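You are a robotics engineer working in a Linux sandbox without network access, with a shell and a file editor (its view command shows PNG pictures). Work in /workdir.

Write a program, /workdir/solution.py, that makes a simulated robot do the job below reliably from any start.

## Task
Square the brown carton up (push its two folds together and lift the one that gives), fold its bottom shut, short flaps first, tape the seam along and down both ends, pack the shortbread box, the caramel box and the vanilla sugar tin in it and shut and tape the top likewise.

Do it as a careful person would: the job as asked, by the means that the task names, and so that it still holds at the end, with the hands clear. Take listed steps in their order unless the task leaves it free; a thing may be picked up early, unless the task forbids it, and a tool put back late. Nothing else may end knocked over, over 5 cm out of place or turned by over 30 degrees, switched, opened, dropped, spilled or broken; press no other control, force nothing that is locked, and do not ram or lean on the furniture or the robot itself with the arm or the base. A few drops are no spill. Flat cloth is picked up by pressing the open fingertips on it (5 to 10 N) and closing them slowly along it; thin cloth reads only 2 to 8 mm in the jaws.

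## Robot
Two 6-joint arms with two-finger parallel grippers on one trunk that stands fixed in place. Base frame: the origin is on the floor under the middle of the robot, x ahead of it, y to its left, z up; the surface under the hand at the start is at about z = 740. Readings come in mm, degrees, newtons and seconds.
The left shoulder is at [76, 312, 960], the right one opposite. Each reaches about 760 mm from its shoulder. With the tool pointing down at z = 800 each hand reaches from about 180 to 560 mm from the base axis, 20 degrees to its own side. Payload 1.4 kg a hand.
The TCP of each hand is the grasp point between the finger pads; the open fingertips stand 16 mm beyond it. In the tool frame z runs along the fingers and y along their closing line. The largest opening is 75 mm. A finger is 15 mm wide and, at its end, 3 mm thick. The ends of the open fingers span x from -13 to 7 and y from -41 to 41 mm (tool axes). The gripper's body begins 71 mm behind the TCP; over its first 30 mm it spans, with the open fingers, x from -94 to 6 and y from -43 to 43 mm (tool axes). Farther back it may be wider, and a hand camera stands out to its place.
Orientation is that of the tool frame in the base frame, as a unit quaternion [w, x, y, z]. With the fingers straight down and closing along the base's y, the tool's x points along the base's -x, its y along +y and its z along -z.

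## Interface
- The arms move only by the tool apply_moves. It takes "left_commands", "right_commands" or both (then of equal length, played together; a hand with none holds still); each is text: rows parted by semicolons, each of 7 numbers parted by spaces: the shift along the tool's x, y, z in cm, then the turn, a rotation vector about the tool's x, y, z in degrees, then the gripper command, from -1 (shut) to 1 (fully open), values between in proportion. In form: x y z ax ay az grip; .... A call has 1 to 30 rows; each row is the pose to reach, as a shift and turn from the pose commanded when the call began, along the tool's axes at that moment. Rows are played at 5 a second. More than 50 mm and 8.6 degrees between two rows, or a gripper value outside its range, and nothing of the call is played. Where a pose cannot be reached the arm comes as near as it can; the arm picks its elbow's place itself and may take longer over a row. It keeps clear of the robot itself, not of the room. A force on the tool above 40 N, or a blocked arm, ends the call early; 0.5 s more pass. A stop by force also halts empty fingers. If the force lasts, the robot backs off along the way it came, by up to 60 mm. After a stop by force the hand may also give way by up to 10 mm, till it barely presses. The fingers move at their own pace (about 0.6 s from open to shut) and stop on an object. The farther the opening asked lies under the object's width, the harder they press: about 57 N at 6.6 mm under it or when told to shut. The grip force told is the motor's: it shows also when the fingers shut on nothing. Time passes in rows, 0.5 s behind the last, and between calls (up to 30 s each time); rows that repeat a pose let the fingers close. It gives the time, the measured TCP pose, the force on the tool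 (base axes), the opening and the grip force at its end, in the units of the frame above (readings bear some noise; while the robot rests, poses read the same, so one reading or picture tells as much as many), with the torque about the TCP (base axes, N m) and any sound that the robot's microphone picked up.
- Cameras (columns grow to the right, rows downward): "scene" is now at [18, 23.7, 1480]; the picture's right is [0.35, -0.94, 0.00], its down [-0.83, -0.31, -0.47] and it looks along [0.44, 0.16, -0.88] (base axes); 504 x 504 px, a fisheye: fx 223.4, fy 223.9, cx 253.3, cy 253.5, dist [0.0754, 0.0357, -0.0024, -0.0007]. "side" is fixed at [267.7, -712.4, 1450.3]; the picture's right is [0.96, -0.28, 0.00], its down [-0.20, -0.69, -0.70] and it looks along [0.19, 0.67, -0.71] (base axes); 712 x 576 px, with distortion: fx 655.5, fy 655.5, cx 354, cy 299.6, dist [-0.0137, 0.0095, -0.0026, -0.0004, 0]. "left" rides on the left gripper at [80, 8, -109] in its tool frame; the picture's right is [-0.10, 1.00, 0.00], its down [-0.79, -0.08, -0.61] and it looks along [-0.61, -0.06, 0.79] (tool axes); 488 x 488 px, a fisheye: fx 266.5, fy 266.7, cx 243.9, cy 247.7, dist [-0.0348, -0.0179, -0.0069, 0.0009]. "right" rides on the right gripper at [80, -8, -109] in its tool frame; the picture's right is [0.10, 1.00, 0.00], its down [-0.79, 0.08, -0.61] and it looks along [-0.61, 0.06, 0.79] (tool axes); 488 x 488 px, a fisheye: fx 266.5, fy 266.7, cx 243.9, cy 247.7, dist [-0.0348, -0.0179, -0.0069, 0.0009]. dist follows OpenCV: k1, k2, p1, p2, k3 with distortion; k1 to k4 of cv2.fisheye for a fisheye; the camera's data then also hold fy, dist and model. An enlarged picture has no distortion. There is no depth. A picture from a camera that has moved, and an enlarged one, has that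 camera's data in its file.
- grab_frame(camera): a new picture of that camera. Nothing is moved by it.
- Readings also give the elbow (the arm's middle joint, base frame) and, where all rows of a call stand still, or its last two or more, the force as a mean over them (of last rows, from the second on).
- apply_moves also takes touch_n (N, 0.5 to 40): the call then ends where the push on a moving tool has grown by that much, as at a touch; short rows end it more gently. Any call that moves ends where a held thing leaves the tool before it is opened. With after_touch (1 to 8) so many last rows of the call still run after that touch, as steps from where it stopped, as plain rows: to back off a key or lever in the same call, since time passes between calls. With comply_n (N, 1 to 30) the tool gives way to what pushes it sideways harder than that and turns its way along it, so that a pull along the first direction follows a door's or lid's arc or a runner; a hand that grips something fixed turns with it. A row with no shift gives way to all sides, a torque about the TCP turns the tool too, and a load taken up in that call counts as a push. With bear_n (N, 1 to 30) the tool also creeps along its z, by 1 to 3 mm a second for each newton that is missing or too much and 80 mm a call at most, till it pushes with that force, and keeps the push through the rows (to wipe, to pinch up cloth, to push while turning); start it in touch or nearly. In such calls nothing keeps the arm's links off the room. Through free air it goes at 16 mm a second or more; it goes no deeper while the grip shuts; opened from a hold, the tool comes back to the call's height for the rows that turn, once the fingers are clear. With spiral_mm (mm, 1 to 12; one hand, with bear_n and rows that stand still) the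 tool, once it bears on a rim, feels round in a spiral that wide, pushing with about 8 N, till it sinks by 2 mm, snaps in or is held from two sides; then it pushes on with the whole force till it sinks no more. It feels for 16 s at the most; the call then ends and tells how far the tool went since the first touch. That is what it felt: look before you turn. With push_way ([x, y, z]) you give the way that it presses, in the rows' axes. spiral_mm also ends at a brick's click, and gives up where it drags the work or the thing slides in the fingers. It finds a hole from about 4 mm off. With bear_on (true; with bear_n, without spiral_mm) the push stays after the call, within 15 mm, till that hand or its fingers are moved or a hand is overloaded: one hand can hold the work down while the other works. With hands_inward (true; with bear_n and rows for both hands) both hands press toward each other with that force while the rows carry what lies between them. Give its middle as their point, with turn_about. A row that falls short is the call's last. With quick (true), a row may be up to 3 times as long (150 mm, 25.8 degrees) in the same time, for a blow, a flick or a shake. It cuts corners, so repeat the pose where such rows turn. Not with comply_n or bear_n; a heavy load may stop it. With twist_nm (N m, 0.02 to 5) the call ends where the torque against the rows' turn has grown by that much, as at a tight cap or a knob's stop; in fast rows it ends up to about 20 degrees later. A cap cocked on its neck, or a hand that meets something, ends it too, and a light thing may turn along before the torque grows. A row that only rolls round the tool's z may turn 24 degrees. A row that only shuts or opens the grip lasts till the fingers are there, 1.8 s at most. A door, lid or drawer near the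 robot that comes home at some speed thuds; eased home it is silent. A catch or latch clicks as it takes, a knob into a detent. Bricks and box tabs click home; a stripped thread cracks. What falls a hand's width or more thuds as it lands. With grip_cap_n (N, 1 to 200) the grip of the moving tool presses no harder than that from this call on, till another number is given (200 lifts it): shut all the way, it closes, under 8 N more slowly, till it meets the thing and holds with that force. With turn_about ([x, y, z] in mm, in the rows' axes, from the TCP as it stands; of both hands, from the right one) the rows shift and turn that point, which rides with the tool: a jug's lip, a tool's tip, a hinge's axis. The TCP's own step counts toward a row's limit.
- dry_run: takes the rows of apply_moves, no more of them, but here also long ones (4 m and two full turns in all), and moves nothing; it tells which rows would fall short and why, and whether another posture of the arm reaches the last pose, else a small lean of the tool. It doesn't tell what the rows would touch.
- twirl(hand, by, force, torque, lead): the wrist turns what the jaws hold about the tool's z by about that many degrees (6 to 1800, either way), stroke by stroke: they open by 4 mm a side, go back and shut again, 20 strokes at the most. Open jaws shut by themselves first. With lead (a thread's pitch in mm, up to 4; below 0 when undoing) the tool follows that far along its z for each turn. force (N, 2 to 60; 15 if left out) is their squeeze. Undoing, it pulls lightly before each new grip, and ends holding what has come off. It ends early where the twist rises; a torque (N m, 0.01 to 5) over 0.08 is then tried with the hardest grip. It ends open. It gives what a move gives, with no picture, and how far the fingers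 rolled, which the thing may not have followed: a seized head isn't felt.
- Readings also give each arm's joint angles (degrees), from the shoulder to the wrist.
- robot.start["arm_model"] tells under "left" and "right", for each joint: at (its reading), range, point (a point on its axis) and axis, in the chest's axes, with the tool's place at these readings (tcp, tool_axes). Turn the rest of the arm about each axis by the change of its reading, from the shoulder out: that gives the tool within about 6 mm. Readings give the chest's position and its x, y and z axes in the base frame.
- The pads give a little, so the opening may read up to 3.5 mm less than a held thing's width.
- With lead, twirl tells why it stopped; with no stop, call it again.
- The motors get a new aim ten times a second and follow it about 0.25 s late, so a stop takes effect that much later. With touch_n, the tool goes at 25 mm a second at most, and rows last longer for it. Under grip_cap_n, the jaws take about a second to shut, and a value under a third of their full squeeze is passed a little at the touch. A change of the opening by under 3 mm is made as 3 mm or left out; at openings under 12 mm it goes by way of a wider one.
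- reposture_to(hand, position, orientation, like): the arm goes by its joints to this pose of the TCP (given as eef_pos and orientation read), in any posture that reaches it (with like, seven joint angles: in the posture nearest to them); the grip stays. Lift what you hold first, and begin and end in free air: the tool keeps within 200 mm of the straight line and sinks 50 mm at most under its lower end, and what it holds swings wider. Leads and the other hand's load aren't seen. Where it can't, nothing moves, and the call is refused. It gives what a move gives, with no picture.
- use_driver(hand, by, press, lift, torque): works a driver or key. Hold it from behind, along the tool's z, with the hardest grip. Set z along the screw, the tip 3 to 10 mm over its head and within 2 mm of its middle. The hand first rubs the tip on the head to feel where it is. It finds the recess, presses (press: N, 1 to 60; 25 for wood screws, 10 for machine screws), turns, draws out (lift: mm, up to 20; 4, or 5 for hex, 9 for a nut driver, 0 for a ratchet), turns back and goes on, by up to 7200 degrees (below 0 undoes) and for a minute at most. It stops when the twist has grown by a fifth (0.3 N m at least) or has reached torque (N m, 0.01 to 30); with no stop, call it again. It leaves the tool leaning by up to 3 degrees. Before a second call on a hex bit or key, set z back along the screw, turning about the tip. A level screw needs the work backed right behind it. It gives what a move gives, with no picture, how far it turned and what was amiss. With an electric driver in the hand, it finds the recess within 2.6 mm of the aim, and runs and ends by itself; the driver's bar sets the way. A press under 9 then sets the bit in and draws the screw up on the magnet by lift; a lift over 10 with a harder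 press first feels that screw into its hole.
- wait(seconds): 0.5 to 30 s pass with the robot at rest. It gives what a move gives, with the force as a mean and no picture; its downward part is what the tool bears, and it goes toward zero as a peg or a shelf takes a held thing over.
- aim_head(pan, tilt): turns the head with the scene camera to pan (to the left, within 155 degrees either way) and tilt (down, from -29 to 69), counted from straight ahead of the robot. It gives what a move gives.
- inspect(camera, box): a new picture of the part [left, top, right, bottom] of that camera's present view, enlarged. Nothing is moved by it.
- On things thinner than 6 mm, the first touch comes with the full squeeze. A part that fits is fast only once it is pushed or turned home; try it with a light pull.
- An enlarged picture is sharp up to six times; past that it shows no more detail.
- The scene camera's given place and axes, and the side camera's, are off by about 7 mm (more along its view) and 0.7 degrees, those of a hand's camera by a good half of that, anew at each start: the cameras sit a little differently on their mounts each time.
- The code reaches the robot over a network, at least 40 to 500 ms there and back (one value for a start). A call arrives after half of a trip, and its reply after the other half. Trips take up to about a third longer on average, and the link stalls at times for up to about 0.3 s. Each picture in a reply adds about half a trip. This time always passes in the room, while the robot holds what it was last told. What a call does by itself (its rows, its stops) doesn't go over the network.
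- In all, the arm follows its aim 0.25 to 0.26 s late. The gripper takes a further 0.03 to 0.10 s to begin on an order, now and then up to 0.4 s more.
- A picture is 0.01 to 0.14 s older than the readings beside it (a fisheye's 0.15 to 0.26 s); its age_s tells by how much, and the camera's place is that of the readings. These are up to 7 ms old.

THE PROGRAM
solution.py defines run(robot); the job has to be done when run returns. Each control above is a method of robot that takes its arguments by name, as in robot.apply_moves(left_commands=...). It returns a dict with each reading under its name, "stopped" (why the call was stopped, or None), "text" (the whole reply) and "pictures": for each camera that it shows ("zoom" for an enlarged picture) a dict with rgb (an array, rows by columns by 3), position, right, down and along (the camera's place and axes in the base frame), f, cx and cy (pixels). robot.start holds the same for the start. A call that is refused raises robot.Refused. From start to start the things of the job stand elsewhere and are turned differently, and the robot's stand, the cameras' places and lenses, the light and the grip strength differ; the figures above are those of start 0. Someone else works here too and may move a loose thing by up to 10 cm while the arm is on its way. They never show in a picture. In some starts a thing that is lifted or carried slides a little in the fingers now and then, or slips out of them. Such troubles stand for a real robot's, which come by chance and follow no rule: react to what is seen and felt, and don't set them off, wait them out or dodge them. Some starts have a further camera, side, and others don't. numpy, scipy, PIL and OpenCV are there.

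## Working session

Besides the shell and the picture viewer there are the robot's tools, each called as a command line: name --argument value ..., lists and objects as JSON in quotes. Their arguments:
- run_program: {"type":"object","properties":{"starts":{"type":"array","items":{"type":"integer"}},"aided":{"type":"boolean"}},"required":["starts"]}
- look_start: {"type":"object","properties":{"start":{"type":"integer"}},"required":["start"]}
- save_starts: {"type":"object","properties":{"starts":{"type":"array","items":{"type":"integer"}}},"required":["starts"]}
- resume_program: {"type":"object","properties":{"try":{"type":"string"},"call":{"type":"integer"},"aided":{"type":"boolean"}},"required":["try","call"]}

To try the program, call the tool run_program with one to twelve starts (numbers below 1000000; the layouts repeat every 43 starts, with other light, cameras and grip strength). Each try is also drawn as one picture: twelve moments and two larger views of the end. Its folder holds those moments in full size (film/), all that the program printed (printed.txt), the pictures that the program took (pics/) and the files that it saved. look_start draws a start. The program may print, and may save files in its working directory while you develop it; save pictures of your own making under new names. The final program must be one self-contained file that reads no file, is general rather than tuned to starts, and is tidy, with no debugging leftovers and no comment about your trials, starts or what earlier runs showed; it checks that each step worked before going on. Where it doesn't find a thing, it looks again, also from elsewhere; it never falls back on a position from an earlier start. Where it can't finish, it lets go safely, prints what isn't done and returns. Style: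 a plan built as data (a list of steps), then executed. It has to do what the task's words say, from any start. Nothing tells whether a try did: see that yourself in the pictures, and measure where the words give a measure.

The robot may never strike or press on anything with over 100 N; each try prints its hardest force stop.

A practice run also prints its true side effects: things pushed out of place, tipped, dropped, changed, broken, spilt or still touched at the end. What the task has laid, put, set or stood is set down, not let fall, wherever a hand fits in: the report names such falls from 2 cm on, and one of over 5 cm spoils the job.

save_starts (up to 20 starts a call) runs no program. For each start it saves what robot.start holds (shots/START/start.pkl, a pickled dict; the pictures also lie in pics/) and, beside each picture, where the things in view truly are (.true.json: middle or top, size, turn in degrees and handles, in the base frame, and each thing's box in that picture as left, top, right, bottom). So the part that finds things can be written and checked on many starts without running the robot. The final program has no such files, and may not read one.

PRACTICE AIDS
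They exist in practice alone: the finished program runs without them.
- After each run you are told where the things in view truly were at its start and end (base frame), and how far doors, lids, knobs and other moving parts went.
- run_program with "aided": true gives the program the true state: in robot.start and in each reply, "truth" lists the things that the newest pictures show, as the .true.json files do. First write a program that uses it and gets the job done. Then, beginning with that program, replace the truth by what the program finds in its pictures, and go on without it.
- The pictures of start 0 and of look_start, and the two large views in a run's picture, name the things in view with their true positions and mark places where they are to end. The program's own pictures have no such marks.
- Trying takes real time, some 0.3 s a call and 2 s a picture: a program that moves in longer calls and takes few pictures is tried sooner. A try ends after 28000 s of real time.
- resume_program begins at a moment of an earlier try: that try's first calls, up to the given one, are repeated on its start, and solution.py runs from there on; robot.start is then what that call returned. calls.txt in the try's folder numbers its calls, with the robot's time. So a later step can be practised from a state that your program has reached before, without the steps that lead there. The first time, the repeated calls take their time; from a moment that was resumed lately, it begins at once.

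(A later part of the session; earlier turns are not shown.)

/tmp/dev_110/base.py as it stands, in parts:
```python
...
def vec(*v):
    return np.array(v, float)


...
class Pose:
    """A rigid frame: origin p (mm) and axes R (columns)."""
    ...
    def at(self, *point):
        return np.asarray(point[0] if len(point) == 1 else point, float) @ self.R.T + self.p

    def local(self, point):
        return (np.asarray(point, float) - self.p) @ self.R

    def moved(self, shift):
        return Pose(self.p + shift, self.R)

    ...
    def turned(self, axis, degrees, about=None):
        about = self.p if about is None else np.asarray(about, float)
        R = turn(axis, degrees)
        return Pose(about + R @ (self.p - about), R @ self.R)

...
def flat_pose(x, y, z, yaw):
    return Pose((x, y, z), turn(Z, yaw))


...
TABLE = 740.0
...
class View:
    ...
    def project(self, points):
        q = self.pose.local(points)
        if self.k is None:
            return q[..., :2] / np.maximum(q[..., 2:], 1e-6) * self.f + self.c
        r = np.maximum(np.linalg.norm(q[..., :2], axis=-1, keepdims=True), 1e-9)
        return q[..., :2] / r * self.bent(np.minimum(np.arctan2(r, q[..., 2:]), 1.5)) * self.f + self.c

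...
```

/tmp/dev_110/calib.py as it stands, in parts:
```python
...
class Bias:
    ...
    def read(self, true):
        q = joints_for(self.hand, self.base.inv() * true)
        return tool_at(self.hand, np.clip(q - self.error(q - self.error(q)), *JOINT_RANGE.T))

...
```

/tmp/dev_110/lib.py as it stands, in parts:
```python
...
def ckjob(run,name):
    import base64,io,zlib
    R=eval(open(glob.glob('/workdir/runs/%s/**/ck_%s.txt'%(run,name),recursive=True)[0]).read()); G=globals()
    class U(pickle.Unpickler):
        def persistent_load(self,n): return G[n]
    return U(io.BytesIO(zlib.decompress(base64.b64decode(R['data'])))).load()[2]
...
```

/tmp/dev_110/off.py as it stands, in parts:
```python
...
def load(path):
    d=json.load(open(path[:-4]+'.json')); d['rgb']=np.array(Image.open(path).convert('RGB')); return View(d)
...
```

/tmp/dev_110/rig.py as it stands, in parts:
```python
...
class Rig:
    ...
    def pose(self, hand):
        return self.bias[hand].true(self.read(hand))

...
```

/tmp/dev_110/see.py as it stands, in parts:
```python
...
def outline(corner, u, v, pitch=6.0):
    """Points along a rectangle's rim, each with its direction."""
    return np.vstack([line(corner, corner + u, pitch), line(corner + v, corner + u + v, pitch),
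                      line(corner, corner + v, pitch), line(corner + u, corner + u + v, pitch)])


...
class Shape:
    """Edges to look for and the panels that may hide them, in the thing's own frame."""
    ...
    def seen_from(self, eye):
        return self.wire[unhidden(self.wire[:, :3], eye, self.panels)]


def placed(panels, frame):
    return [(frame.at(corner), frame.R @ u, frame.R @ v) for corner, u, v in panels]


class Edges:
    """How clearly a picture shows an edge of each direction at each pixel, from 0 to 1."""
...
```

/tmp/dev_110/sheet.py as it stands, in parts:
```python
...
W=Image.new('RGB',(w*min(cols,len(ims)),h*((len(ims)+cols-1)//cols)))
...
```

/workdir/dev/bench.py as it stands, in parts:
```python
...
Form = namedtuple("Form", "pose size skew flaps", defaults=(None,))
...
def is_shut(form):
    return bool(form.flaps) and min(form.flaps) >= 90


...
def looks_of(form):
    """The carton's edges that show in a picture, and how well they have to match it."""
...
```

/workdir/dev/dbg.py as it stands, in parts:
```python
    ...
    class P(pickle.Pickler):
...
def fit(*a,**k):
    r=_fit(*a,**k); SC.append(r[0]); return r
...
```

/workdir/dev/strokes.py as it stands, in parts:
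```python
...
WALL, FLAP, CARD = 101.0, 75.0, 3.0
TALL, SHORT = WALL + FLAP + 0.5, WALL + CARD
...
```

View /tmp/b.png

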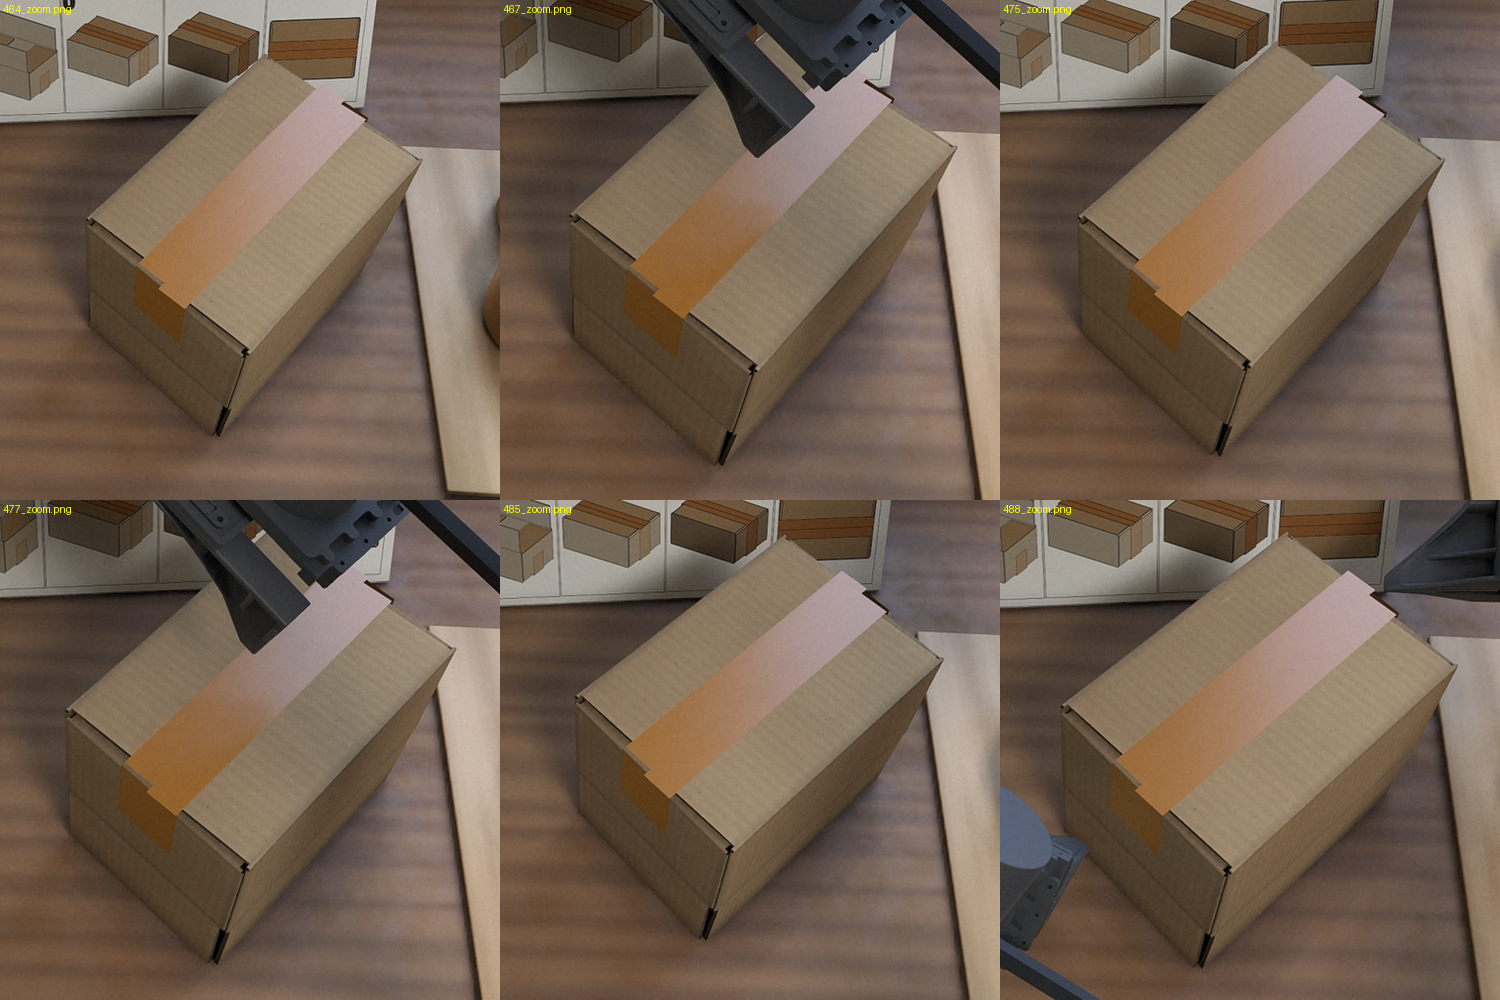

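```bash
cd /workdir/dev; ./sheet.py 111_14 "494,504,510" 3 500; cp /tmp/a.png /tmp/b.png; ./sheet.py 111_9 "164,167,175,178,181,189" 3 500; python3 - <<E
from PIL import Image
a=Image.open('/tmp/b.png');b=Image.open('/tmp/a.png');W=Image.new('RGB',(1500,a.height+b.height));W.paste(a,(0,0));W.paste(b,(0,a.height));W.save('/tmp/a.png')
E
```

```text
/workdir/runs/111_start14 3 (1500, 500)
/workdir/runs/111_start9 6 (1500, 1000)
```

View /tmp/a.png

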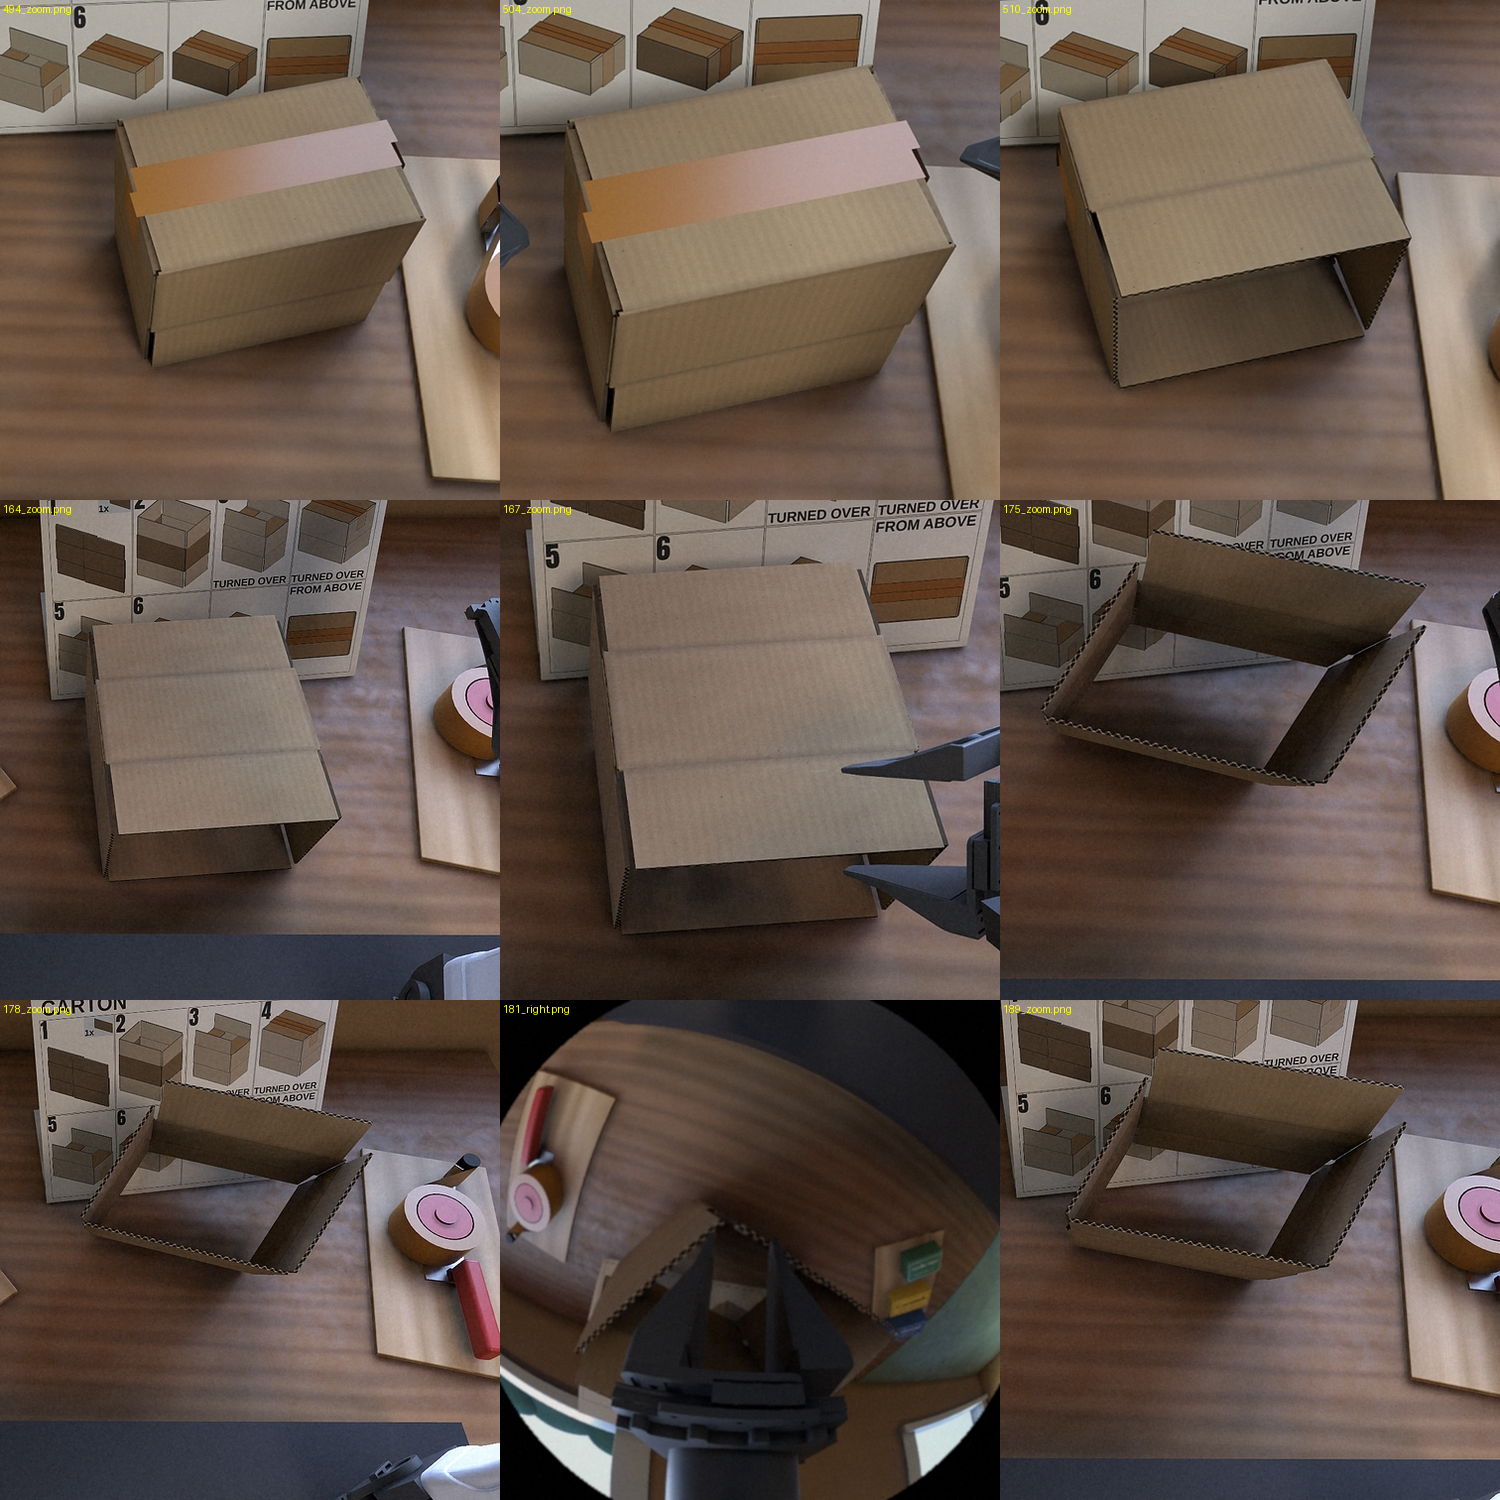

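```bash
cd /workdir/dev; cat lib.py; sed -n '/^class View/,$p' base.py; ls /workdir/runs/111_start14 /workdir/runs/111_start14/pics | head -60 | tr '\n' ' '; cat /workdir/runs/111_start14/pics/510_zoom.json; cat things.py | head -40
```

```text
from off import *
import time
DEBUG={}
for f in ['rig.py']+open('/workdir/dev/parts.txt').read().split(): exec(compile(open('/workdir/dev/'+f).read(),f,'exec'))
def calibrated(s):
    D=data(s); x,p,R=pickle.load(open('/workdir/dev/cache/cal%d.pkl'%s,'rb')); fix=Pose(p,R); D['bias']={'left':Bias('left',x[:20]),'right':Bias('right',x[20:40])}
    def V(d): v=View(d); v.pose=fix*v.pose; return v
    D['scene']=V(D['scene']); D['survey']=[V(v) for v in D['survey']]; D['close']={k:V(v) for k,v in D['close'].items()}
    H=[]
    for h,d,p,R in D['hands']: v=View(d); v.pose=D['bias'][h].camera(Pose(p,R),v.pose); H.append((h,v))
    D['hands']=H; return D
def gunT(D):
    g=D['truth']['red tape gun']; c=vec(*g['centre']); h=vec(*g['handles'][0])-c
    return flat_pose(*c, math.degrees(math.atan2(-h[1],-h[0]))-10.4)
def cartonT(D):
    c=D['truth']['carton']; return flat_pose(c['centre'][0], c['centre'][1], 740, wrap(c['yaw'] + 90, 180))
def draw(v,shape,P,im=None,c=(0,255,0)):
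    im=im or Image.fromarray(v.rgb); d=ImageDraw.Draw(im)
    for u in v.project(P.at(shape.seen_from(P.local(v.pose.p))[:,:3])): d.point(tuple(u+.5),fill=c)
    return im
def worlds():
    W=pickle.load(open('/workdir/dev/cache/worlds.pkl','rb'))
    for w in W.values(): w['boxes']={k:(Pose(p,R),h) for k,(p,R,h) in w['boxes'].items()}; w['gun']=Pose(*w['gun']); w['flat']=Pose(*w['flat'])
    return W
def planner(w):
    class B: pass
    b=B(); b.boxes=dict(w['boxes']); b.boxes['gun']=(w['gun'],vec(155,62,29)); b.edge=w['edge']; return Planner(b)
def ckjob(run,name):
    import base64,io,zlib
    R=eval(open(glob.glob('/workdir/runs/%s/**/ck_%s.txt'%(run,name),recursive=True)[0]).read()); G=globals()
    class U(pickle.Unpickler):
        def persistent_load(self,n): return G[n]
    return U(io.BytesIO(zlib.decompress(base64.b64decode(R['data'])))).load()[2]
def nominal(hand):
    d=pickle.load(open('/workdir/shots/0/start.pkl','rb')); w,x,y,z=d[hand+'_orientation']
    return Pose(d[hand+'_eef_pos'],Rotation.from_quat([x,y,z,w]).as_matrix()).inv()*View(d['pictures'][hand]).pose
def truepic(job,n,k):
    f=glob.glob(rundir(n)+'/pics/%03d_*.png'%k)[0]; v=load(f); cam=f.split('_')[-1][:-4]
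    if cam in HANDS:
        read=v.pose*nominal(cam).inv(); v.pose=job.rig.bias[cam].camera(read,v.pose); v.tool=job.rig.bias[cam].true(read)
    else: v.pose=job.rig.head_fix*v.pose
    return v
class View:
    """A picture with its camera: projects points and casts rays."""

    def __init__(self, data):
        self.rgb = data["rgb"]
        self.pose = Pose(data["position"], np.column_stack([data["right"], data["down"], data["along"]]))
        self.f = vec(data["f"], data.get("fy", data["f"]))
        self.c = vec(data["cx"], data["cy"])
        self.k = np.array(data["dist"], float) if data.get("model") == "fisheye" else None
        self.clear = np.ones(self.rgb.shape[:2], np.uint8)

    def hide(self, centres, radii):
        """Notes the parts of the picture that balls cover."""
        depths = self.pose.local(centres)[:, 2]
        for (u, v), radius, depth in zip(self.project(centres), radii, depths):
            if depth > radius + 20:
                cv2.circle(self.clear, (int(u), int(v)), int(self.f[0] * (radius + 2) / depth), 0, -1)

    def bent(self, angle):
        a2 = angle * angle
        return angle * (1 + a2 * (self.k[0] + a2 * (self.k[1] + a2 * (self.k[2] + a2 * self.k[3]))))

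    def project(self, points):
        q = self.pose.local(points)
        if self.k is None:
            return q[..., :2] / np.maximum(q[..., 2:], 1e-6) * self.f + self.c
        r = np.maximum(np.linalg.norm(q[..., :2], axis=-1, keepdims=True), 1e-9)
        return q[..., :2] / r * self.bent(np.minimum(np.arctan2(r, q[..., 2:]), 1.5)) * self.f + self.c

    def rays(self, pixels):
        d = (np.asarray(pixels, float) - self.c) / self.f
        if self.k is None:
            q = np.concatenate([d, np.ones(d.shape[:-1] + (1,))], -1)
            q /= np.linalg.norm(q, axis=-1, keepdims=True)
        else:
            r = np.maximum(np.linalg.norm(d, axis=-1, keepdims=True), 1e-9)
            table = np.linspace(0, 1.5, 300)
            angle = np.interp(r, self.bent(table), table)
            q = np.concatenate([d / r * np.sin(angle), np.cos(angle)], -1)
        return q @ self.pose.R.T

    def on_level(self, pixels, z):
        d = self.rays(pixels)
        return self.pose.p + d * ((z - self.pose.p[2]) / d[..., 2:])

    def shows(self, points):
        uv = self.project(points)
        return np.all((uv > 2) & (uv < vec(*self.rgb.shape[1::-1]) - 3), axis=-1)

    def sample(self, points, image=None):
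        uv = self.project(points).astype(np.float32)
        image = self.rgb if image is None else image
        return cv2.remap(image, uv[..., 0], uv[..., 1], cv2.INTER_LINEAR, borderMode=cv2.BORDER_REPLICATE)


def level_grid(xs, ys, z, pitch):
    x, y = np.meshgrid(np.arange(*xs, pitch), np.arange(*ys, pitch), indexing="ij")
    return np.stack([x, y, np.full(x.shape, z)], -1)
/workdir/runs/111_start14: calls.txt ck_1.txt ck_10.txt ck_11.txt ck_12.txt ck_13.txt ck_14.txt ck_2.txt ck_3.txt ck_4.txt ck_5.txt ck_6.txt ck_7.txt ck_8.txt ck_9.txt film film.png pics printed.txt solution.py  /workdir/runs/111_start14/pics: 000_left.json 000_left.png 000_right.json 000_right.png 000_scene.json 000_scene.png 000_side.json 000_side.png 005_scene.json 005_scene.png 006_zoom.json 006_zoom.png 007_zoom.json 007_zoom.png 008_zoom.json 008_zoom.png 012_left.json 012_left.png 016_left.json 016_left.png 019_left.json 019_left.png 023_left.json 023_left.png 027_left.json 027_left.png 031_left.json 031_left.png 035_left.json 035_left.png 039_left.json 039_left.png 042_left.json 042_left.png 046_left.json 046_left.png 053_right.json {"position": [27.1, 0.0, 1484.9], "right": [0.001, -1.0, 0.0], "down": [-0.8488, -0.0008, -0.5287], "along": [0.5287, 0.0005, -0.8488], "f": 1004.0, "cx": 65.8, "cy": 264.2, "age_s": 0.203}

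# ---------------------------------------------------------------- the things

BOARD_TOP = TABLE + 9.0
GOODS = {"shortbread box": (vec(130, 55, 40), (220, 25, 0.2)),
         "caramel box": (vec(100, 50, 35), (46, 10, 0.48)),
         "vanilla sugar tin": (vec(85, 55, 38), (148, 45, 0.15))}
PACKING = {"shortbread box": (3, 35), "caramel box": (3, -37), "vanilla sugar tin": (12, None)}
GOODS_WEIGHT, GOODS_SQUEEZE = 1.2, 28
RED = (342, 28, 0.36)
GOODS_BOARD, GUN_BOARD = vec(165, 300, 9), vec(350, 190, 9)
LEAFLET_WIDTH, LEAFLET_HEIGHT = 424.0, 305.0
FLAT_CARTON = Shape(wire=np.vstack(
    [line((x, a, 10), (x, b, 10)) for x in (-126, 126) for a, b in ((-260, -40), (-36, 111))]
    + [line((-126, y, 5), (126, y, 5)) for y in (-260, 111)]
    + [line((x, y, 10), (x + 75, y, 10), 4) for x in (-126, 51) for y in (-40, -36)]))
GUN_LEVEL = 29.0
GUN_HUB, GUN_ROLLER, GUN_HANDLE = vec(38.5, 6, 24), vec(143, -52, 0), block((63, 9, 16), (-85, -20, 0))
GUN_ROLL = np.vstack([ring(GUN_HUB, 37.5), ring(GUN_HUB, 54)])
GUN = Shape(GUN_HANDLE, np.vstack([GUN_ROLL, ring(GUN_ROLLER + 27 * Z, 11, 2), Shape(GUN_HANDLE).wire[::2]]))


def coloured(rgb, colour):
    """Which pixels have a colour, given as its hue, the hue's tolerance and the least saturation."""
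    hue, saturation, value = cv2.split(cv2.cvtColor(rgb.astype(np.float32) / 255, cv2.COLOR_RGB2HSV))
    return (np.abs(wrap(hue - colour[0])) < colour[1]) & (saturation > colour[2]) & (value > 0.12)


def share(view, points, colour):
    """The share of some points, as far as they can be seen, that have a colour."""
    seen = view.shows(points) & (view.sample(points, view.clear) > 0)
    return (coloured(view.sample(points), colour) & seen).sum() / max(seen.sum(), 0.3 * seen.size)


def top_share(view, pose, half, colour):
    return share(view, pose.at(level_grid((-half[0], half[0]), (-half[1], half[1]), half[2], 3)), colour)


def spot(view, colour, z):
```

```bash
cd /workdir/dev; cat > forms_data.py <<'E'
from lib import *
import re
out=[]
for run in sorted(glob.glob('/workdir/runs/11[01]_*'))+glob.glob('/workdir/runs/109_*'):
    name=os.path.basename(run)
    calls=[l.split() for l in open(run+'/calls.txt') if l[0].isdigit()]
    pc=[int(c[0]) for c in calls if c[3] in('inspect','grab_frame')]
    pics=[f for f in sorted(glob.glob(run+'/pics/*.png'),key=lambda f:int(os.path.basename(f).split('_')[0])) if not os.path.basename(f).startswith('000')]
    print(name,len(pc),len(pics))
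    if len(pc)!=len(pics): continue
    for f in glob.glob(run+'/ck_*.txt'):
        n=f.split('_')[-1][:-4]
        if not n.isdigit() or int(n)<3: continue
        c=eval(open(f).read())['calls']
        try: job=ckjob(name,n)
        except Exception as e: print('skip',name,n,e); continue
        cand=[p for k,p in zip(pc,pics) if k<=c and 'zoom' in p and abs(json.load(open(p[:-3]+'json'))['position'][0])<100]
        F=job.bench.form
        out.append((name,int(n),cand[-1],(F.pose.p,F.pose.R,F.size,F.skew,F.flaps),(job.rig.head_fix.p,job.rig.head_fix.R)))
out.sort(key=lambda r:r[:2]); pickle.dump(out,open('cache/forms.pkl','wb'))
for r in out: print(r[0],r[1],os.path.basename(r[2]),r[3][2:],end=' | ')
E
python3 forms_data.py 2>&1 | cut -c1-3000
```

```text
110_start0 126 126
110_start14 86 86
110_start2 87 87
110_start4 80 80
111_start13 162 162
111_start14 127 127
111_start2 120 120
111_start9 70 70
109_start0 69 16
110_start0 3 130_zoom.png (251.5, 42, None) | 110_start0 4 151_zoom.png (251.5, 90, None) | 110_start0 5 163_zoom.png (176.5, 82, (0, 0, 0, -6)) | 110_start0 6 174_zoom.png (176.5, 86.0, (84, 0, 0, -6)) | 110_start0 7 185_zoom.png (176.5, 88.0, (84, 0, 84, -6)) | 110_start0 8 196_zoom.png (176.5, 88.0, (84, 54, 84, -6)) | 110_start0 9 207_zoom.png (176.5, 90, (84, 54, 84, 54)) | 110_start0 10 277_zoom.png (176.5, 90, (90, 90, 90, 90)) | 110_start0 11 295_zoom.png (179.5, 90, None) | 110_start0 12 305_zoom.png (104.0, 90, (0, 0, 2, -4)) | 110_start0 13 338_zoom.png (104.0, 90, (0, 0, 2, -4)) | 110_start0 14 387_zoom.png (104.0, 90, (0, 0, 2, -4)) | 110_start0 15 445_zoom.png (104.0, 90, (0, 0, 2, -4)) | 110_start0 16 455_zoom.png (104.0, 90, (87, 0, 2, -4)) | 110_start0 17 465_zoom.png (104.0, 90, (87, 0, 81, -4)) | 110_start0 18 499_zoom.png (104.0, 90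, (87, 51, 81, -4)) | 110_start0 19 509_zoom.png (104.0, 90, (87, 51, 81, 54)) | 110_start0 20 566_zoom.png (104.0, 90, (90, 90, 90, 90)) | 110_start0 21 583_zoom.png (104.0, 90, (90, 90, 90, 90)) | 110_start0 22 583_zoom.png (104.0, 90, (90, 90, 90, 90)) | 110_start14 3 131_zoom.png (251.5, 36, None) | 110_start14 4 146_zoom.png (251.5, 90, None) | 110_start14 5 158_zoom.png (176.5, 78, (2, 0, 0, -8)) | 110_start14 6 169_zoom.png (176.5, 84.0, (75, 0, 0, -8)) | 110_start14 7 180_zoom.png (176.5, 87.0, (75, 0, 84, -8)) | 110_start14 8 207_zoom.png (176.5, 90, (75, 51, 84, -8)) | 110_start14 9 218_zoom.png (176.5, 90, (75, 51, 84, 54)) | 110_start2 3 141_zoom.png (251.5, 36, None) | 110_start2 4 155_zoom.png (251.5, 90, None) | 110_start2 5 167_zoom.png (176.5, 82, (2, 0, 4, 6)) | 110_start2 6 189_zoom.png (176.5, 86.0, (87, 0, 4, 6)) | 110_start2 7 200_zoom.png (176.5, 86.0, (87, 0, 87, 6)) | 110_start2 8 211_zoom.png (176.5, 86.0, (87, 48, 87, 6)) | 110_start2 9 221_zoom.png (176.5, 90, (87, 48, 87, 54)) | 110_start4 3 129_zoom.png (251.5, 36, None) | 110_start4 4 142_zoom.png (251.5, 90, None) | 110_start4 5 155_zoom.png (176.5, 78, (2, 0, 0, -4)) | 110_start4 6 166_zoom.png (176.5, 90, (84, 0, 0, -4)) | 110_start4 7 177_zoom.png (176.5, 90, (84, 0, 84, -4)) | 110_start4 8 188_zoom.png (176.5, 90, (84, 51, 84, -4)) | 110_start4 9 199_zoom.png (176.5, 90, (84, 51, 84, 54)) | 110_start4 10 278_zoom.png (176.5, 90, (90, 90, 90, 90)) | 111_start13 3 141_zoom.png (251.5, 36, None) | 111_start13 4 155_zoom.png (251.5, 90, None) | 111_start13 5 168_zoom.png (176.5, 78, (0, 0, 2, -4)) | 111_start13 6 179_zoom.png (176.5, 84.0, (74, 0, 2, -4)) | 111_start13 7 189_zoom.png (176.5, 87.0, (74, 0, 74, -4)) | 111_start13 8 204_zoom.png (176.5, 87.0, (106, 0, 74, -4)) | 111_start13 9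 219_zoom.png (176.5, 87.0, (106, 0, 97, -4)) | 111_start13 10 229_zoom.png (176.5, 90, (106, 52, 97, -4)) | 111_start13 11 239_zoom.png (176.5, 90, (106, 52, 97, 54)) | 111_start13 12 338_zoom.png (176.5, 90, (90, 90, 90, 90)) | 111_start13 13 381_zoom.png (179.5, 90, None) | 111_start13 14 391_zoom.png (104.0, 90, (0, 0, 4, -2)) | 
```

```bash
cd /workdir/dev; cat > t.py <<'E'
from lib import *
import sys
def stray(edges, shape, pose):
    view=edges.view
    faces=np.zeros_like(view.clear)
    for c,u,v in placed(shape.panels,pose):
        cv2.fillConvexPoly(faces,view.project(np.array([c,c+u,c+u+v,c+v])).round().astype(int),1)
    rims=Shape(shape.panels,np.vstack([outline(*p,3) for p in shape.panels])).seen_from(pose.local(view.pose.p))
    r=5*view.f[0]/np.linalg.norm(pose.p-view.pose.p)
    for u,v in view.project(pose.at(rims[:,:3])): cv2.circle(faces,(int(u),int(v)),int(r+.5),0,-1)
    S=edges.maps[0].max(0)[(faces*view.clear)>0]
    return [float(np.mean(S>t)) for t in (0.4,0.55)]
D=pickle.load(open('cache/forms.pkl','rb'))
part=int(sys.argv[1]); res=[]
for name,n,f,(p,R,size,skew,flaps),fix in D[part::2]:
    if (name,n) in [('111_start14',13),('111_start14',14)] or name in('111_start9','111_start2') and n>(4 if name[-1]=='9' else 12): continue
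    if name[:3]=='110' and name!='110_start0' and n>5: continue
    v=load(f); v.pose=Pose(*fix)*v.pose; E=Edges(v); P=Pose(p,R); F=Form(P,size,skew,flaps)
    head=P.yaw if flaps else P.yaw+90
    alts={'true':F,'tube':Form(flat_pose(*p[:2],TABLE,head-90),TALL+FLAP,90),'lying':Form(flat_pose(*p[:2],TABLE,head-90),TALL+CARD,90),
      'Topen':Form(flat_pose(*p[:2],TABLE+TALL,head),TALL,90,(0,)*4),'Tshut':Form(flat_pose(*p[:2],TABLE+TALL,head),TALL,90,(90,)*4),
      'Sopen':Form(flat_pose(*p[:2],TABLE+SHORT,head),SHORT,90,(0,)*4),'Sshut':Form(flat_pose(*p[:2],TABLE+SHORT,head),SHORT,90,(90,)*4),
      'turned':F._replace(pose=P.moved(vec(-30,50,0)).turned(Z,-44))}
    s='%s %2d %3.0f %-18s'%(name[:3]+'_'+name[9:],n,size,str(flaps).replace(' ',''))
    for k,A in alts.items():
        if k!='true' and k!='turned' and A.size==size and (A.flaps is None)==(flaps is None) and (not flaps or is_shut(A)==is_shut(F)) and skew>60: continue
        shape,_=looks_of(A); sc,Q=fit(E,shape,A.pose,*((10,5) if k=='true' else (25,10) if k=='turned' else (50,10)),6)
        st=stray(E,shape,Q); s+=' %s %.2f/%.0f,%.0f'%(k,sc,1000*st[0],1000*st[1]); res.append((name,n,k,sc,st))
    print(s,flush=True)
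pickle.dump(res,open('cache/formres%d.pkl'%part,'wb'))
E
export OMP_NUM_THREADS=1; (python3 t.py 0 > /tmp/f0.txt 2>&1 &) ; (python3 t.py 1 > /tmp/f1.txt 2>&1 &); sleep 100; cat /tmp/f0.txt /tmp/f1.txt | sort -k1,1 -k2,2n | cut -c1-210
```

```text
  ret = ret.dtype.type(ret / rcount)
  ret = ret.dtype.type(ret / rcount)
  return _methods._mean(a, axis=axis, dtype=dtype,
  return _methods._mean(a, axis=axis, dtype=dtype,
numpy/_core/_methods.py:144: RuntimeWarning: invalid value encountered in scalar divide
numpy/_core/_methods.py:144: RuntimeWarning: invalid value encountered in scalar divide
numpy/_core/fromnumeric.py:3860: RuntimeWarning: Mean of empty slice.
numpy/_core/fromnumeric.py:3860: RuntimeWarning: Mean of empty slice.
110_0  3 252 None               true 0.42/42,20 tube 0.23/117,78 lying 0.24/72,44 Topen 0.18/113,75 Tshut 0.24/69,42 Sopen 0.19/84,53 Sshut 0.26/65,40 turned 0.08/102,63
110_0  4 252 None               true 0.48/51,24 lying 0.51/53,23 Topen 0.28/75,46 Tshut 0.39/92,60 Sopen 0.28/102,66 Sshut 0.40/63,34 turned 0.07/90,51
110_0  5 176 (0,0,0,-6)         true 0.37/96,19 tube 0.17/202,106 lying 0.18/210,101 Tshut 0.21/218,102 Sopen 0.25/123,39 Sshut 0.13/236,113 turned 0.13/203,101
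110_0  6 176 (84,0,0,-6)        true 0.36/76,12 tube 0.19/154,81 lying 0.21/157,77 Tshut 0.25/164,78 Sopen 0.23/147,58 Sshut 0.23/173,89 turned 0.12/161,80
110_0  7 176 (84,0,84,-6)       true 0.37/88,39 tube 0.18/176,113 lying 0.20/178,113 Tshut 0.26/180,113 Sopen 0.23/180,108 Sshut 0.22/192,128 turned 0.10/187,118
110_0  8 176 (84,54,84,-6)      true 0.35/72,33 tube 0.20/133,82 lying 0.20/122,72 Tshut 0.33/121,71 Sopen 0.29/119,67 Sshut 0.21/119,76 turned 0.09/153,93
110_0  9 176 (84,54,84,54)      true 0.38/56,15 tube 0.20/151,95 lying 0.23/126,78 Tshut 0.30/114,66 Sopen 0.32/112,55 Sshut 0.21/125,82 turned 0.10/132,61
110_0 10 176 (90,90,90,90)      true 0.39/73,37 tube 0.31/134,79 lying 0.30/97,59 Topen 0.18/128,82 Sopen 0.29/84,38 Sshut 0.25/67,42 turned 0.13/127,75
110_0 11 180 None               true 0.54/42,13 tube 0.40/97,57 Topen 0.21/112,66 Tshut 0.34/78,43 Sopen 0.26/97,61 Sshut 0.29/39,10 turned 0.08/103,58
110_0 12 104 (0,0,2,-4)         true 0.39/64,12 tube 0.17/172,96 lying 0.20/165,85 Topen 0.22/142,74 Tshut 0.28/136,57 Sshut 0.19/185,86 turned 0.10/164,83
110_0 13 104 (0,0,2,-4)         true 0.36/67,13 tube 0.23/188,115 lying 0.22/182,106 Topen 0.25/154,90 Tshut 0.32/158,82 Sshut 0.22/194,98 turned 0.10/167,103
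110_0 14 104 (0,0,2,-4)         true 0.34/73,20 tube 0.24/205,128 lying 0.26/224,142 Topen 0.25/167,99 Tshut 0.31/181,102 Sshut 0.20/249,149 turned 0.14/197,126
110_0 15 104 (0,0,2,-4)         true 0.36/75,17 tube 0.24/213,137 lying 0.23/212,131 Topen 0.23/175,104 Tshut 0.30/188,107 Sshut 0.20/249,144 turned 0.13/200,134
110_0 16 104 (87,0,2,-4)        true 0.33/79,26 tube 0.23/182,111 lying 0.27/180,108 Topen 0.24/155,90 Tshut 0.31/163,92 Sshut 0.23/190,103 turned 0.13/171,106
110_0 17 104 (87,0,81,-4)       true 0.35/63,30 tube 0.19/194,133 lying 0.28/190,131 Topen 0.22/165,110 Tshut 0.29/168,109 Sshut 0.26/206,147 turned 0.13/202,138
110_0 18 104 (87,51,81,-4)      true 0.33/61,26 tube 0.19/164,97 lying 0.23/144,87 Topen 0.18/177,117 Tshut 0.18/154,98 Sshut 0.27/135,84 turned 0.12/163,98
110_0 19 104 (87,51,81,54)      true 0.38/43,13 tube 0.17/166,104 lying 0.17/188,130 Topen 0.18/173,116 Tshut 0.20/177,120 Sshut 0.30/127,81 turned 0.10/116,59
110_0 20 104 (90,90,90,90)      true 0.37/68,32 tube 0.19/141,82 lying 0.22/129,79 Topen 0.19/174,121 Tshut 0.22/99,49 Sopen 0.19/111,61 turned 0.10/108,57
110_0 21 104 (90,90,90,90)      true 0.00/nan,nan tube 0.01/38,0 lying 0.00/nan,nan Topen 0.01/19,0 Tshut 0.00/nan,nan Sopen 0.00/nan,nan turned 0.00/nan,nan
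110_0 22 104 (90,90,90,90)      true 0.00/nan,nan tube 0.01/38,0 lying 0.00/nan,nan Topen 0.01/19,0 Tshut 0.00/nan,nan Sopen 0.00/nan,nan turned 0.00/nan,nan
110_14  3 252 None               true 0.53/59,19 tube 0.21/110,59 lying 0.21/120,61 Topen 0.13/142,76 Tshut 0.27/68,30 Sopen 0.16/87,38 Sshut 0.23/123,70 turned 0.09/137,76
110_14  4 252 None               true 0.61/55,21 lying 0.55/54,21 Topen 0.19/97,59 Tshut 0.36/94,59 Sopen 0.25/109,83 Sshut 0.32/56,23 turned 0.08/92,47
110_14  5 176 (2,0,0,-8)         true 0.43/99,23 tube 0.22/227,133 lying 0.22/232,123 Tshut 0.28/209,89 Sopen 0.26/129,44 Sshut 0.22/272,153 turned 0.13/214,107
110_2  3 252 None               true 0.52/68,31 tube 0.34/120,61 lying 0.37/111,59 Topen 0.28/109,54 Tshut 0.42/94,51 Sopen 0.29/104,56 Sshut 0.38/90,45 turned 0.08/130,67
110_2  4 252 None               true 0.49/67,31 lying 0.47/68,29 Topen 0.26/106,70 Tshut 0.31/88,51 Sopen 0.27/102,69 Sshut 0.33/50,17 turned 0.14/105,46
110_2  5 176 (2,0,4,6)          true 0.41/118,39 tube 0.28/259,161 lying 0.29/227,131 Tshut 0.27/230,120 Sopen 0.29/194,77 Sshut 0.23/238,139 turned 0.23/236,134
110_4  3 252 None               true 0.46/52,20 tube 0.20/111,56 lying 0.23/117,50 Topen 0.16/106,63 Tshut 0.17/87,42 Sopen 0.14/87,45 Sshut 0.22/90,50 turned 0.10/126,58
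110_4  4 252 None               true 0.56/43,11 lying 0.51/44,11 Topen 0.25/82,41 Tshut 0.33/77,38 Sopen 0.25/95,52 Sshut 0.26/63,30 turned 0.10/104,51
110_4  5 176 (2,0,0,-4)         true 0.36/96,22 tube 0.17/210,120 lying 0.15/197,94 Tshut 0.23/184,77 Sopen 0.22/125,43 Sshut 0.13/214,106 turned 0.12/186,92
111_13  3 252 None               true 0.49/78,27 tube 0.22/132,65 lying 0.23/103,47 Topen 0.17/144,83 Tshut 0.22/103,49 Sopen 0.16/101,53 Sshut 0.25/108,54 turned 0.10/150,75
111_13  4 252 None               true 0.67/72,21 lying 0.64/70,20 Topen 0.25/149,100 Tshut 0.40/107,55 Sopen 0.30/129,69 Sshut 0.36/83,33 turned 0.09/121,57
111_13  5 176 (0,0,2,-4)         true 0.42/101,27 tube 0.21/194,109 lying 0.21/205,97 Tshut 0.28/184,82 Sopen 0.29/128,51 Sshut 0.19/221,122 turned 0.13/195,102
111_13  6 176 (74,0,2,-4)        true 0.40/89,22 tube 0.20/169,97 lying 0.22/187,105 Tshut 0.31/169,92 Sopen 0.32/162,70 Sshut 0.23/158,97 turned 0.13/170,92
111_13  7 176 (74,0,74,-4)       true 0.46/95,37 tube 0.22/197,125 lying 0.23/204,131 Tshut 0.34/192,120 Sopen 0.29/184,102 Sshut 0.23/233,138 turned 0.14/195,115
111_13  8 176 (106,0,74,-4)      true 0.44/92,34 tube 0.22/206,126 lying 0.23/215,131 Tshut 0.31/212,130 Sopen 0.28/198,108 Sshut 0.19/222,143 turned 0.17/211,127
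111_13  9 176 (106,0,97,-4)      true 0.42/85,36 tube 0.21/196,126 lying 0.23/204,132 Tshut 0.32/198,129 Sopen 0.29/180,108 Sshut 0.21/187,114 turned 0.14/206,123
111_13 10 176 (106,52,97,-4)     true 0.42/88,43 tube 0.24/181,108 lying 0.24/151,91 Tshut 0.37/146,89 Sopen 0.38/152,88 Sshut 0.26/120,85 turned 0.13/169,94
111_13 11 176 (106,52,97,54)     true 0.46/77,34 tube 0.25/160,91 lying 0.27/153,103 Tshut 0.31/133,88 Sopen 0.29/159,101 Sshut 0.25/145,104 turned 0.15/164,97
111_13 12 176 (90,90,90,90)      true 0.40/94,59 tube 0.26/155,82 lying 0.30/104,65 Topen 0.21/146,79 Sopen 0.38/116,68 Sshut 0.23/74,52 turned 0.18/168,98
111_13 13 180 None               true 0.50/69,26 tube 0.41/115,54 Topen 0.20/167,87 Tshut 0.36/116,63 Sopen 0.28/147,85 Sshut 0.31/66,23 turned 0.09/139,80
111_13 14 104 (0,0,4,-2)         true 0.44/90,29 tube 0.21/180,103 lying 0.22/209,128 Topen 0.29/176,102 Tshut 0.43/166,84 Sshut 0.24/193,96 turned 0.14/208,117
111_13 15 104 (0,0,4,-2)         true 0.47/93,27 tube 0.25/202,128 lying 0.25/219,139 Topen 0.32/178,104 Tshut 0.44/196,115 Sshut 0.25/235,147 turned 0.14/232,144
111_13 16 104 (0,0,4,-2)         true 0.40/91,29 tube 0.25/209,138 lying 0.23/223,146 Topen 0.31/194,126 Tshut 0.38/202,124 Sshut 0.24/250,164 turned 0.17/208,135
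111_13 17 104 (0,0,4,-2)         true 0.40/106,35 tube 0.24/206,129 lying 0.23/229,147 Topen 0.30/194,120 Tshut 0.38/195,111 Sshut 0.28/238,143 turned 0.14/212,131
111_13 18 104 (74,0,4,-2)        true 0.41/97,31 tube 0.25/201,126 lying 0.25/209,131 Topen 0.29/183,109 Tshut 0.37/189,107 Sshut 0.23/211,119 turned 0.18/180,102
111_13 19 104 (74,0,70,-2)       true 0.39/83,40 tube 0.28/221,150 lying 0.26/234,162 Topen 0.28/204,137 Tshut 0.37/209,135 Sshut 0.24/201,130 turned 0.14/219,143
111_13 20 104 (85,0,70,-2)       true 0.38/79,42 tube 0.30/224,154 lying 0.28/239,166 Topen 0.27/206,140 Tshut 0.36/214,139 Sshut 0.38/232,173 turned 0.14/206,132
111_13 21 104 (85,0,85,-2)       true 0.39/66,35 tube 0.29/212,146 lying 0.27/223,156 Topen 0.27/198,136 Tshut 0.36/198,129 Sshut 0.37/210,158 turned 0.15/206,132
111_13 22 104 (85,52,85,-2)      true 0.38/86,52 tube 0.26/195,131 lying 0.25/173,113 Topen 0.25/213,147 Tshut 0.30/194,128 Sshut 0.38/164,118 turned 0.17/180,112
111_13 23 104 (85,52,85,54)      true 0.49/84,36 tube 0.27/175,96 lying 0.20/184,98 Topen 0.26/188,99 Tshut 0.27/185,105 Sshut 0.33/154,97 turned 0.12/174,99
111_13 24 104 (90,90,90,90)      true 0.43/78,45 tube 0.23/155,77 lying 0.22/128,56 Topen 0.23/178,95 Tshut 0.29/146,77 Sopen 0.22/121,48 turned 0.12/154,88
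111_13 25 104 (90,90,90,90)      true 0.02/262,30 tube 0.12/221,93 lying 0.07/218,50 Topen 0.09/210,112 Tshut 0.08/226,78 Sopen 0.05/233,52 turned 0.00/nan,nan
111_13 26 104 (90,90,90,90)      true 0.02/262,30 tube 0.12/221,93 lying 0.07/218,50 Topen 0.09/210,112 Tshut 0.08/226,78 Sopen 0.05/233,52 turned 0.00/nan,nan
111_14  3 252 None               true 0.51/62,20 tube 0.20/102,52 lying 0.20/123,62 Topen 0.13/198,113 Tshut 0.26/69,30 Sopen 0.16/90,38 Sshut 0.17/90,49 turned 0.09/140,77
111_14  4 252 None               true 0.62/56,22 lying 0.56/55,21 Topen 0.19/100,69 Tshut 0.32/94,58 Sopen 0.24/111,84 Sshut 0.33/54,21 turned 0.09/114,64
111_14  5 176 (0,0,2,-6)         true 0.43/100,26 tube 0.22/228,135 lying 0.23/234,126 Tshut 0.27/211,93 Sopen 0.29/132,47 Sshut 0.23/272,157 turned 0.14/215,120
111_14  6 176 (70,0,2,-6)        true 0.45/97,23 tube 0.23/187,110 lying 0.24/185,99 Tshut 0.32/187,96 Sopen 0.31/178,70 Sshut 0.26/189,107 turned 0.10/193,103
111_14  7 176 (70,0,74,-6)       true 0.44/94,37 tube 0.23/200,134 lying 0.23/203,131 Tshut 0.31/197,125 Sopen 0.29/172,91 Sshut 0.25/212,144 turned 0.13/209,137
111_14  8 176 (103,0,74,-6)      true 0.42/106,45 tube 0.23/217,144 lying 0.24/230,146 Tshut 0.30/229,145 Sopen 0.28/208,113 Sshut 0.27/247,169 turned 0.14/226,142
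111_14  9 176 (103,0,97,-6)      true 0.40/83,32 tube 0.25/195,130 lying 0.25/196,126 Tshut 0.31/199,129 Sopen 0.31/177,107 Sshut 0.27/206,142 turned 0.12/208,128
111_14 10 176 (103,50,97,-6)     true 0.42/88,38 tube 0.30/167,105 lying 0.30/157,94 Tshut 0.37/158,96 Sopen 0.32/150,87 Sshut 0.28/141,94 turned 0.16/191,120
111_14 11 176 (103,50,97,56)     true 0.41/82,30 tube 0.32/182,114 lying 0.36/157,100 Tshut 0.33/158,95 Sopen 0.33/165,100 Sshut 0.28/149,100 turned 0.10/175,103
111_14 12 176 (90,90,90,90)      true 0.43/94,50 tube 0.33/170,103 lying 0.36/113,68 Topen 0.23/158,109 Sopen 0.37/112,58 Sshut 0.30/69,43 turned 0.14/169,95
111_2  3 252 None               true 0.48/58,24 tube 0.36/122,62 lying 0.38/89,43 Topen 0.24/196,121 Tshut 0.39/93,52 Sopen 0.29/99,54 Sshut 0.36/106,54 turned 0.08/131,69
111_2  4 252 None               true 0.50/58,25 lying 0.41/68,30 Topen 0.24/101,69 Tshut 0.31/88,55 Sopen 0.24/101,69 Sshut 0.32/46,17 turned 0.11/109,50
111_2  5 176 (-4,-4,10,8)       true 0.46/110,24 tube 0.24/254,155 lying 0.24/222,116 Tshut 0.27/213,104 Sopen 0.28/112,34 Sshut 0.22/230,113 turned 0.23/225,126
111_2  6 176 (84,-4,10,8)       true 0.46/111,31 tube 0.22/205,117 lying 0.25/164,76 Tshut 0.31/172,80 Sopen 0.28/181,75 Sshut 0.29/140,59 turned 0.23/185,101
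111_2  7 176 (84,-4,78,8)       true 0.38/129,61 tube 0.24/229,150 lying 0.26/208,121 Tshut 0.31/205,125 Sopen 0.32/210,124 Sshut 0.26/195,116 turned 0.24/209,125
111_2  8 176 (100,-4,78,8)      true 0.38/139,69 tube 0.25/240,157 lying 0.27/213,122 Tshut 0.30/222,136 Sopen 0.30/215,124 Sshut 0.25/222,126 turned 0.24/215,129
111_2  9 176 (100,-4,109,8)     true 0.38/110,58 tube 0.28/232,155 lying 0.27/200,130 Tshut 0.31/205,134 Sopen 0.29/199,130 Sshut 0.28/170,104 turned 0.25/219,143
111_2 10 176 (100,54,109,8)     true 0.39/105,48 tube 0.27/216,144 lying 0.31/198,117 Tshut 0.35/170,103 Sopen 0.36/150,87 Sshut 0.25/157,102 turned 0.25/201,123
111_2 11 176 (100,54,109,54)    true 0.34/99,38 tube 0.28/215,137 lying 0.28/171,108 Tshut 0.26/155,101 Sopen 0.29/171,114 Sshut 0.24/163,104 turned 0.23/172,85
111_2 12 176 (90,90,90,90)      true 0.32/108,70 tube 0.29/195,127 lying 0.31/119,78 Topen 0.22/166,117 Sopen 0.28/130,80 Sshut 0.27/75,54 turned 0.31/170,89
111_9  3 252 None               true 0.46/44,19 tube 0.27/102,50 lying 0.31/71,39 Topen 0.21/98,64 Tshut 0.31/67,36 Sopen 0.23/78,43 Sshut 0.32/65,34 turned 0.08/132,67
111_9  4 252 None               true 0.55/40,16 lying 0.52/40,14 Topen 0.23/82,50 Tshut 0.35/67,40 Sopen 0.27/86,57 Sshut 0.31/32,11 turned 0.08/102,49
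```

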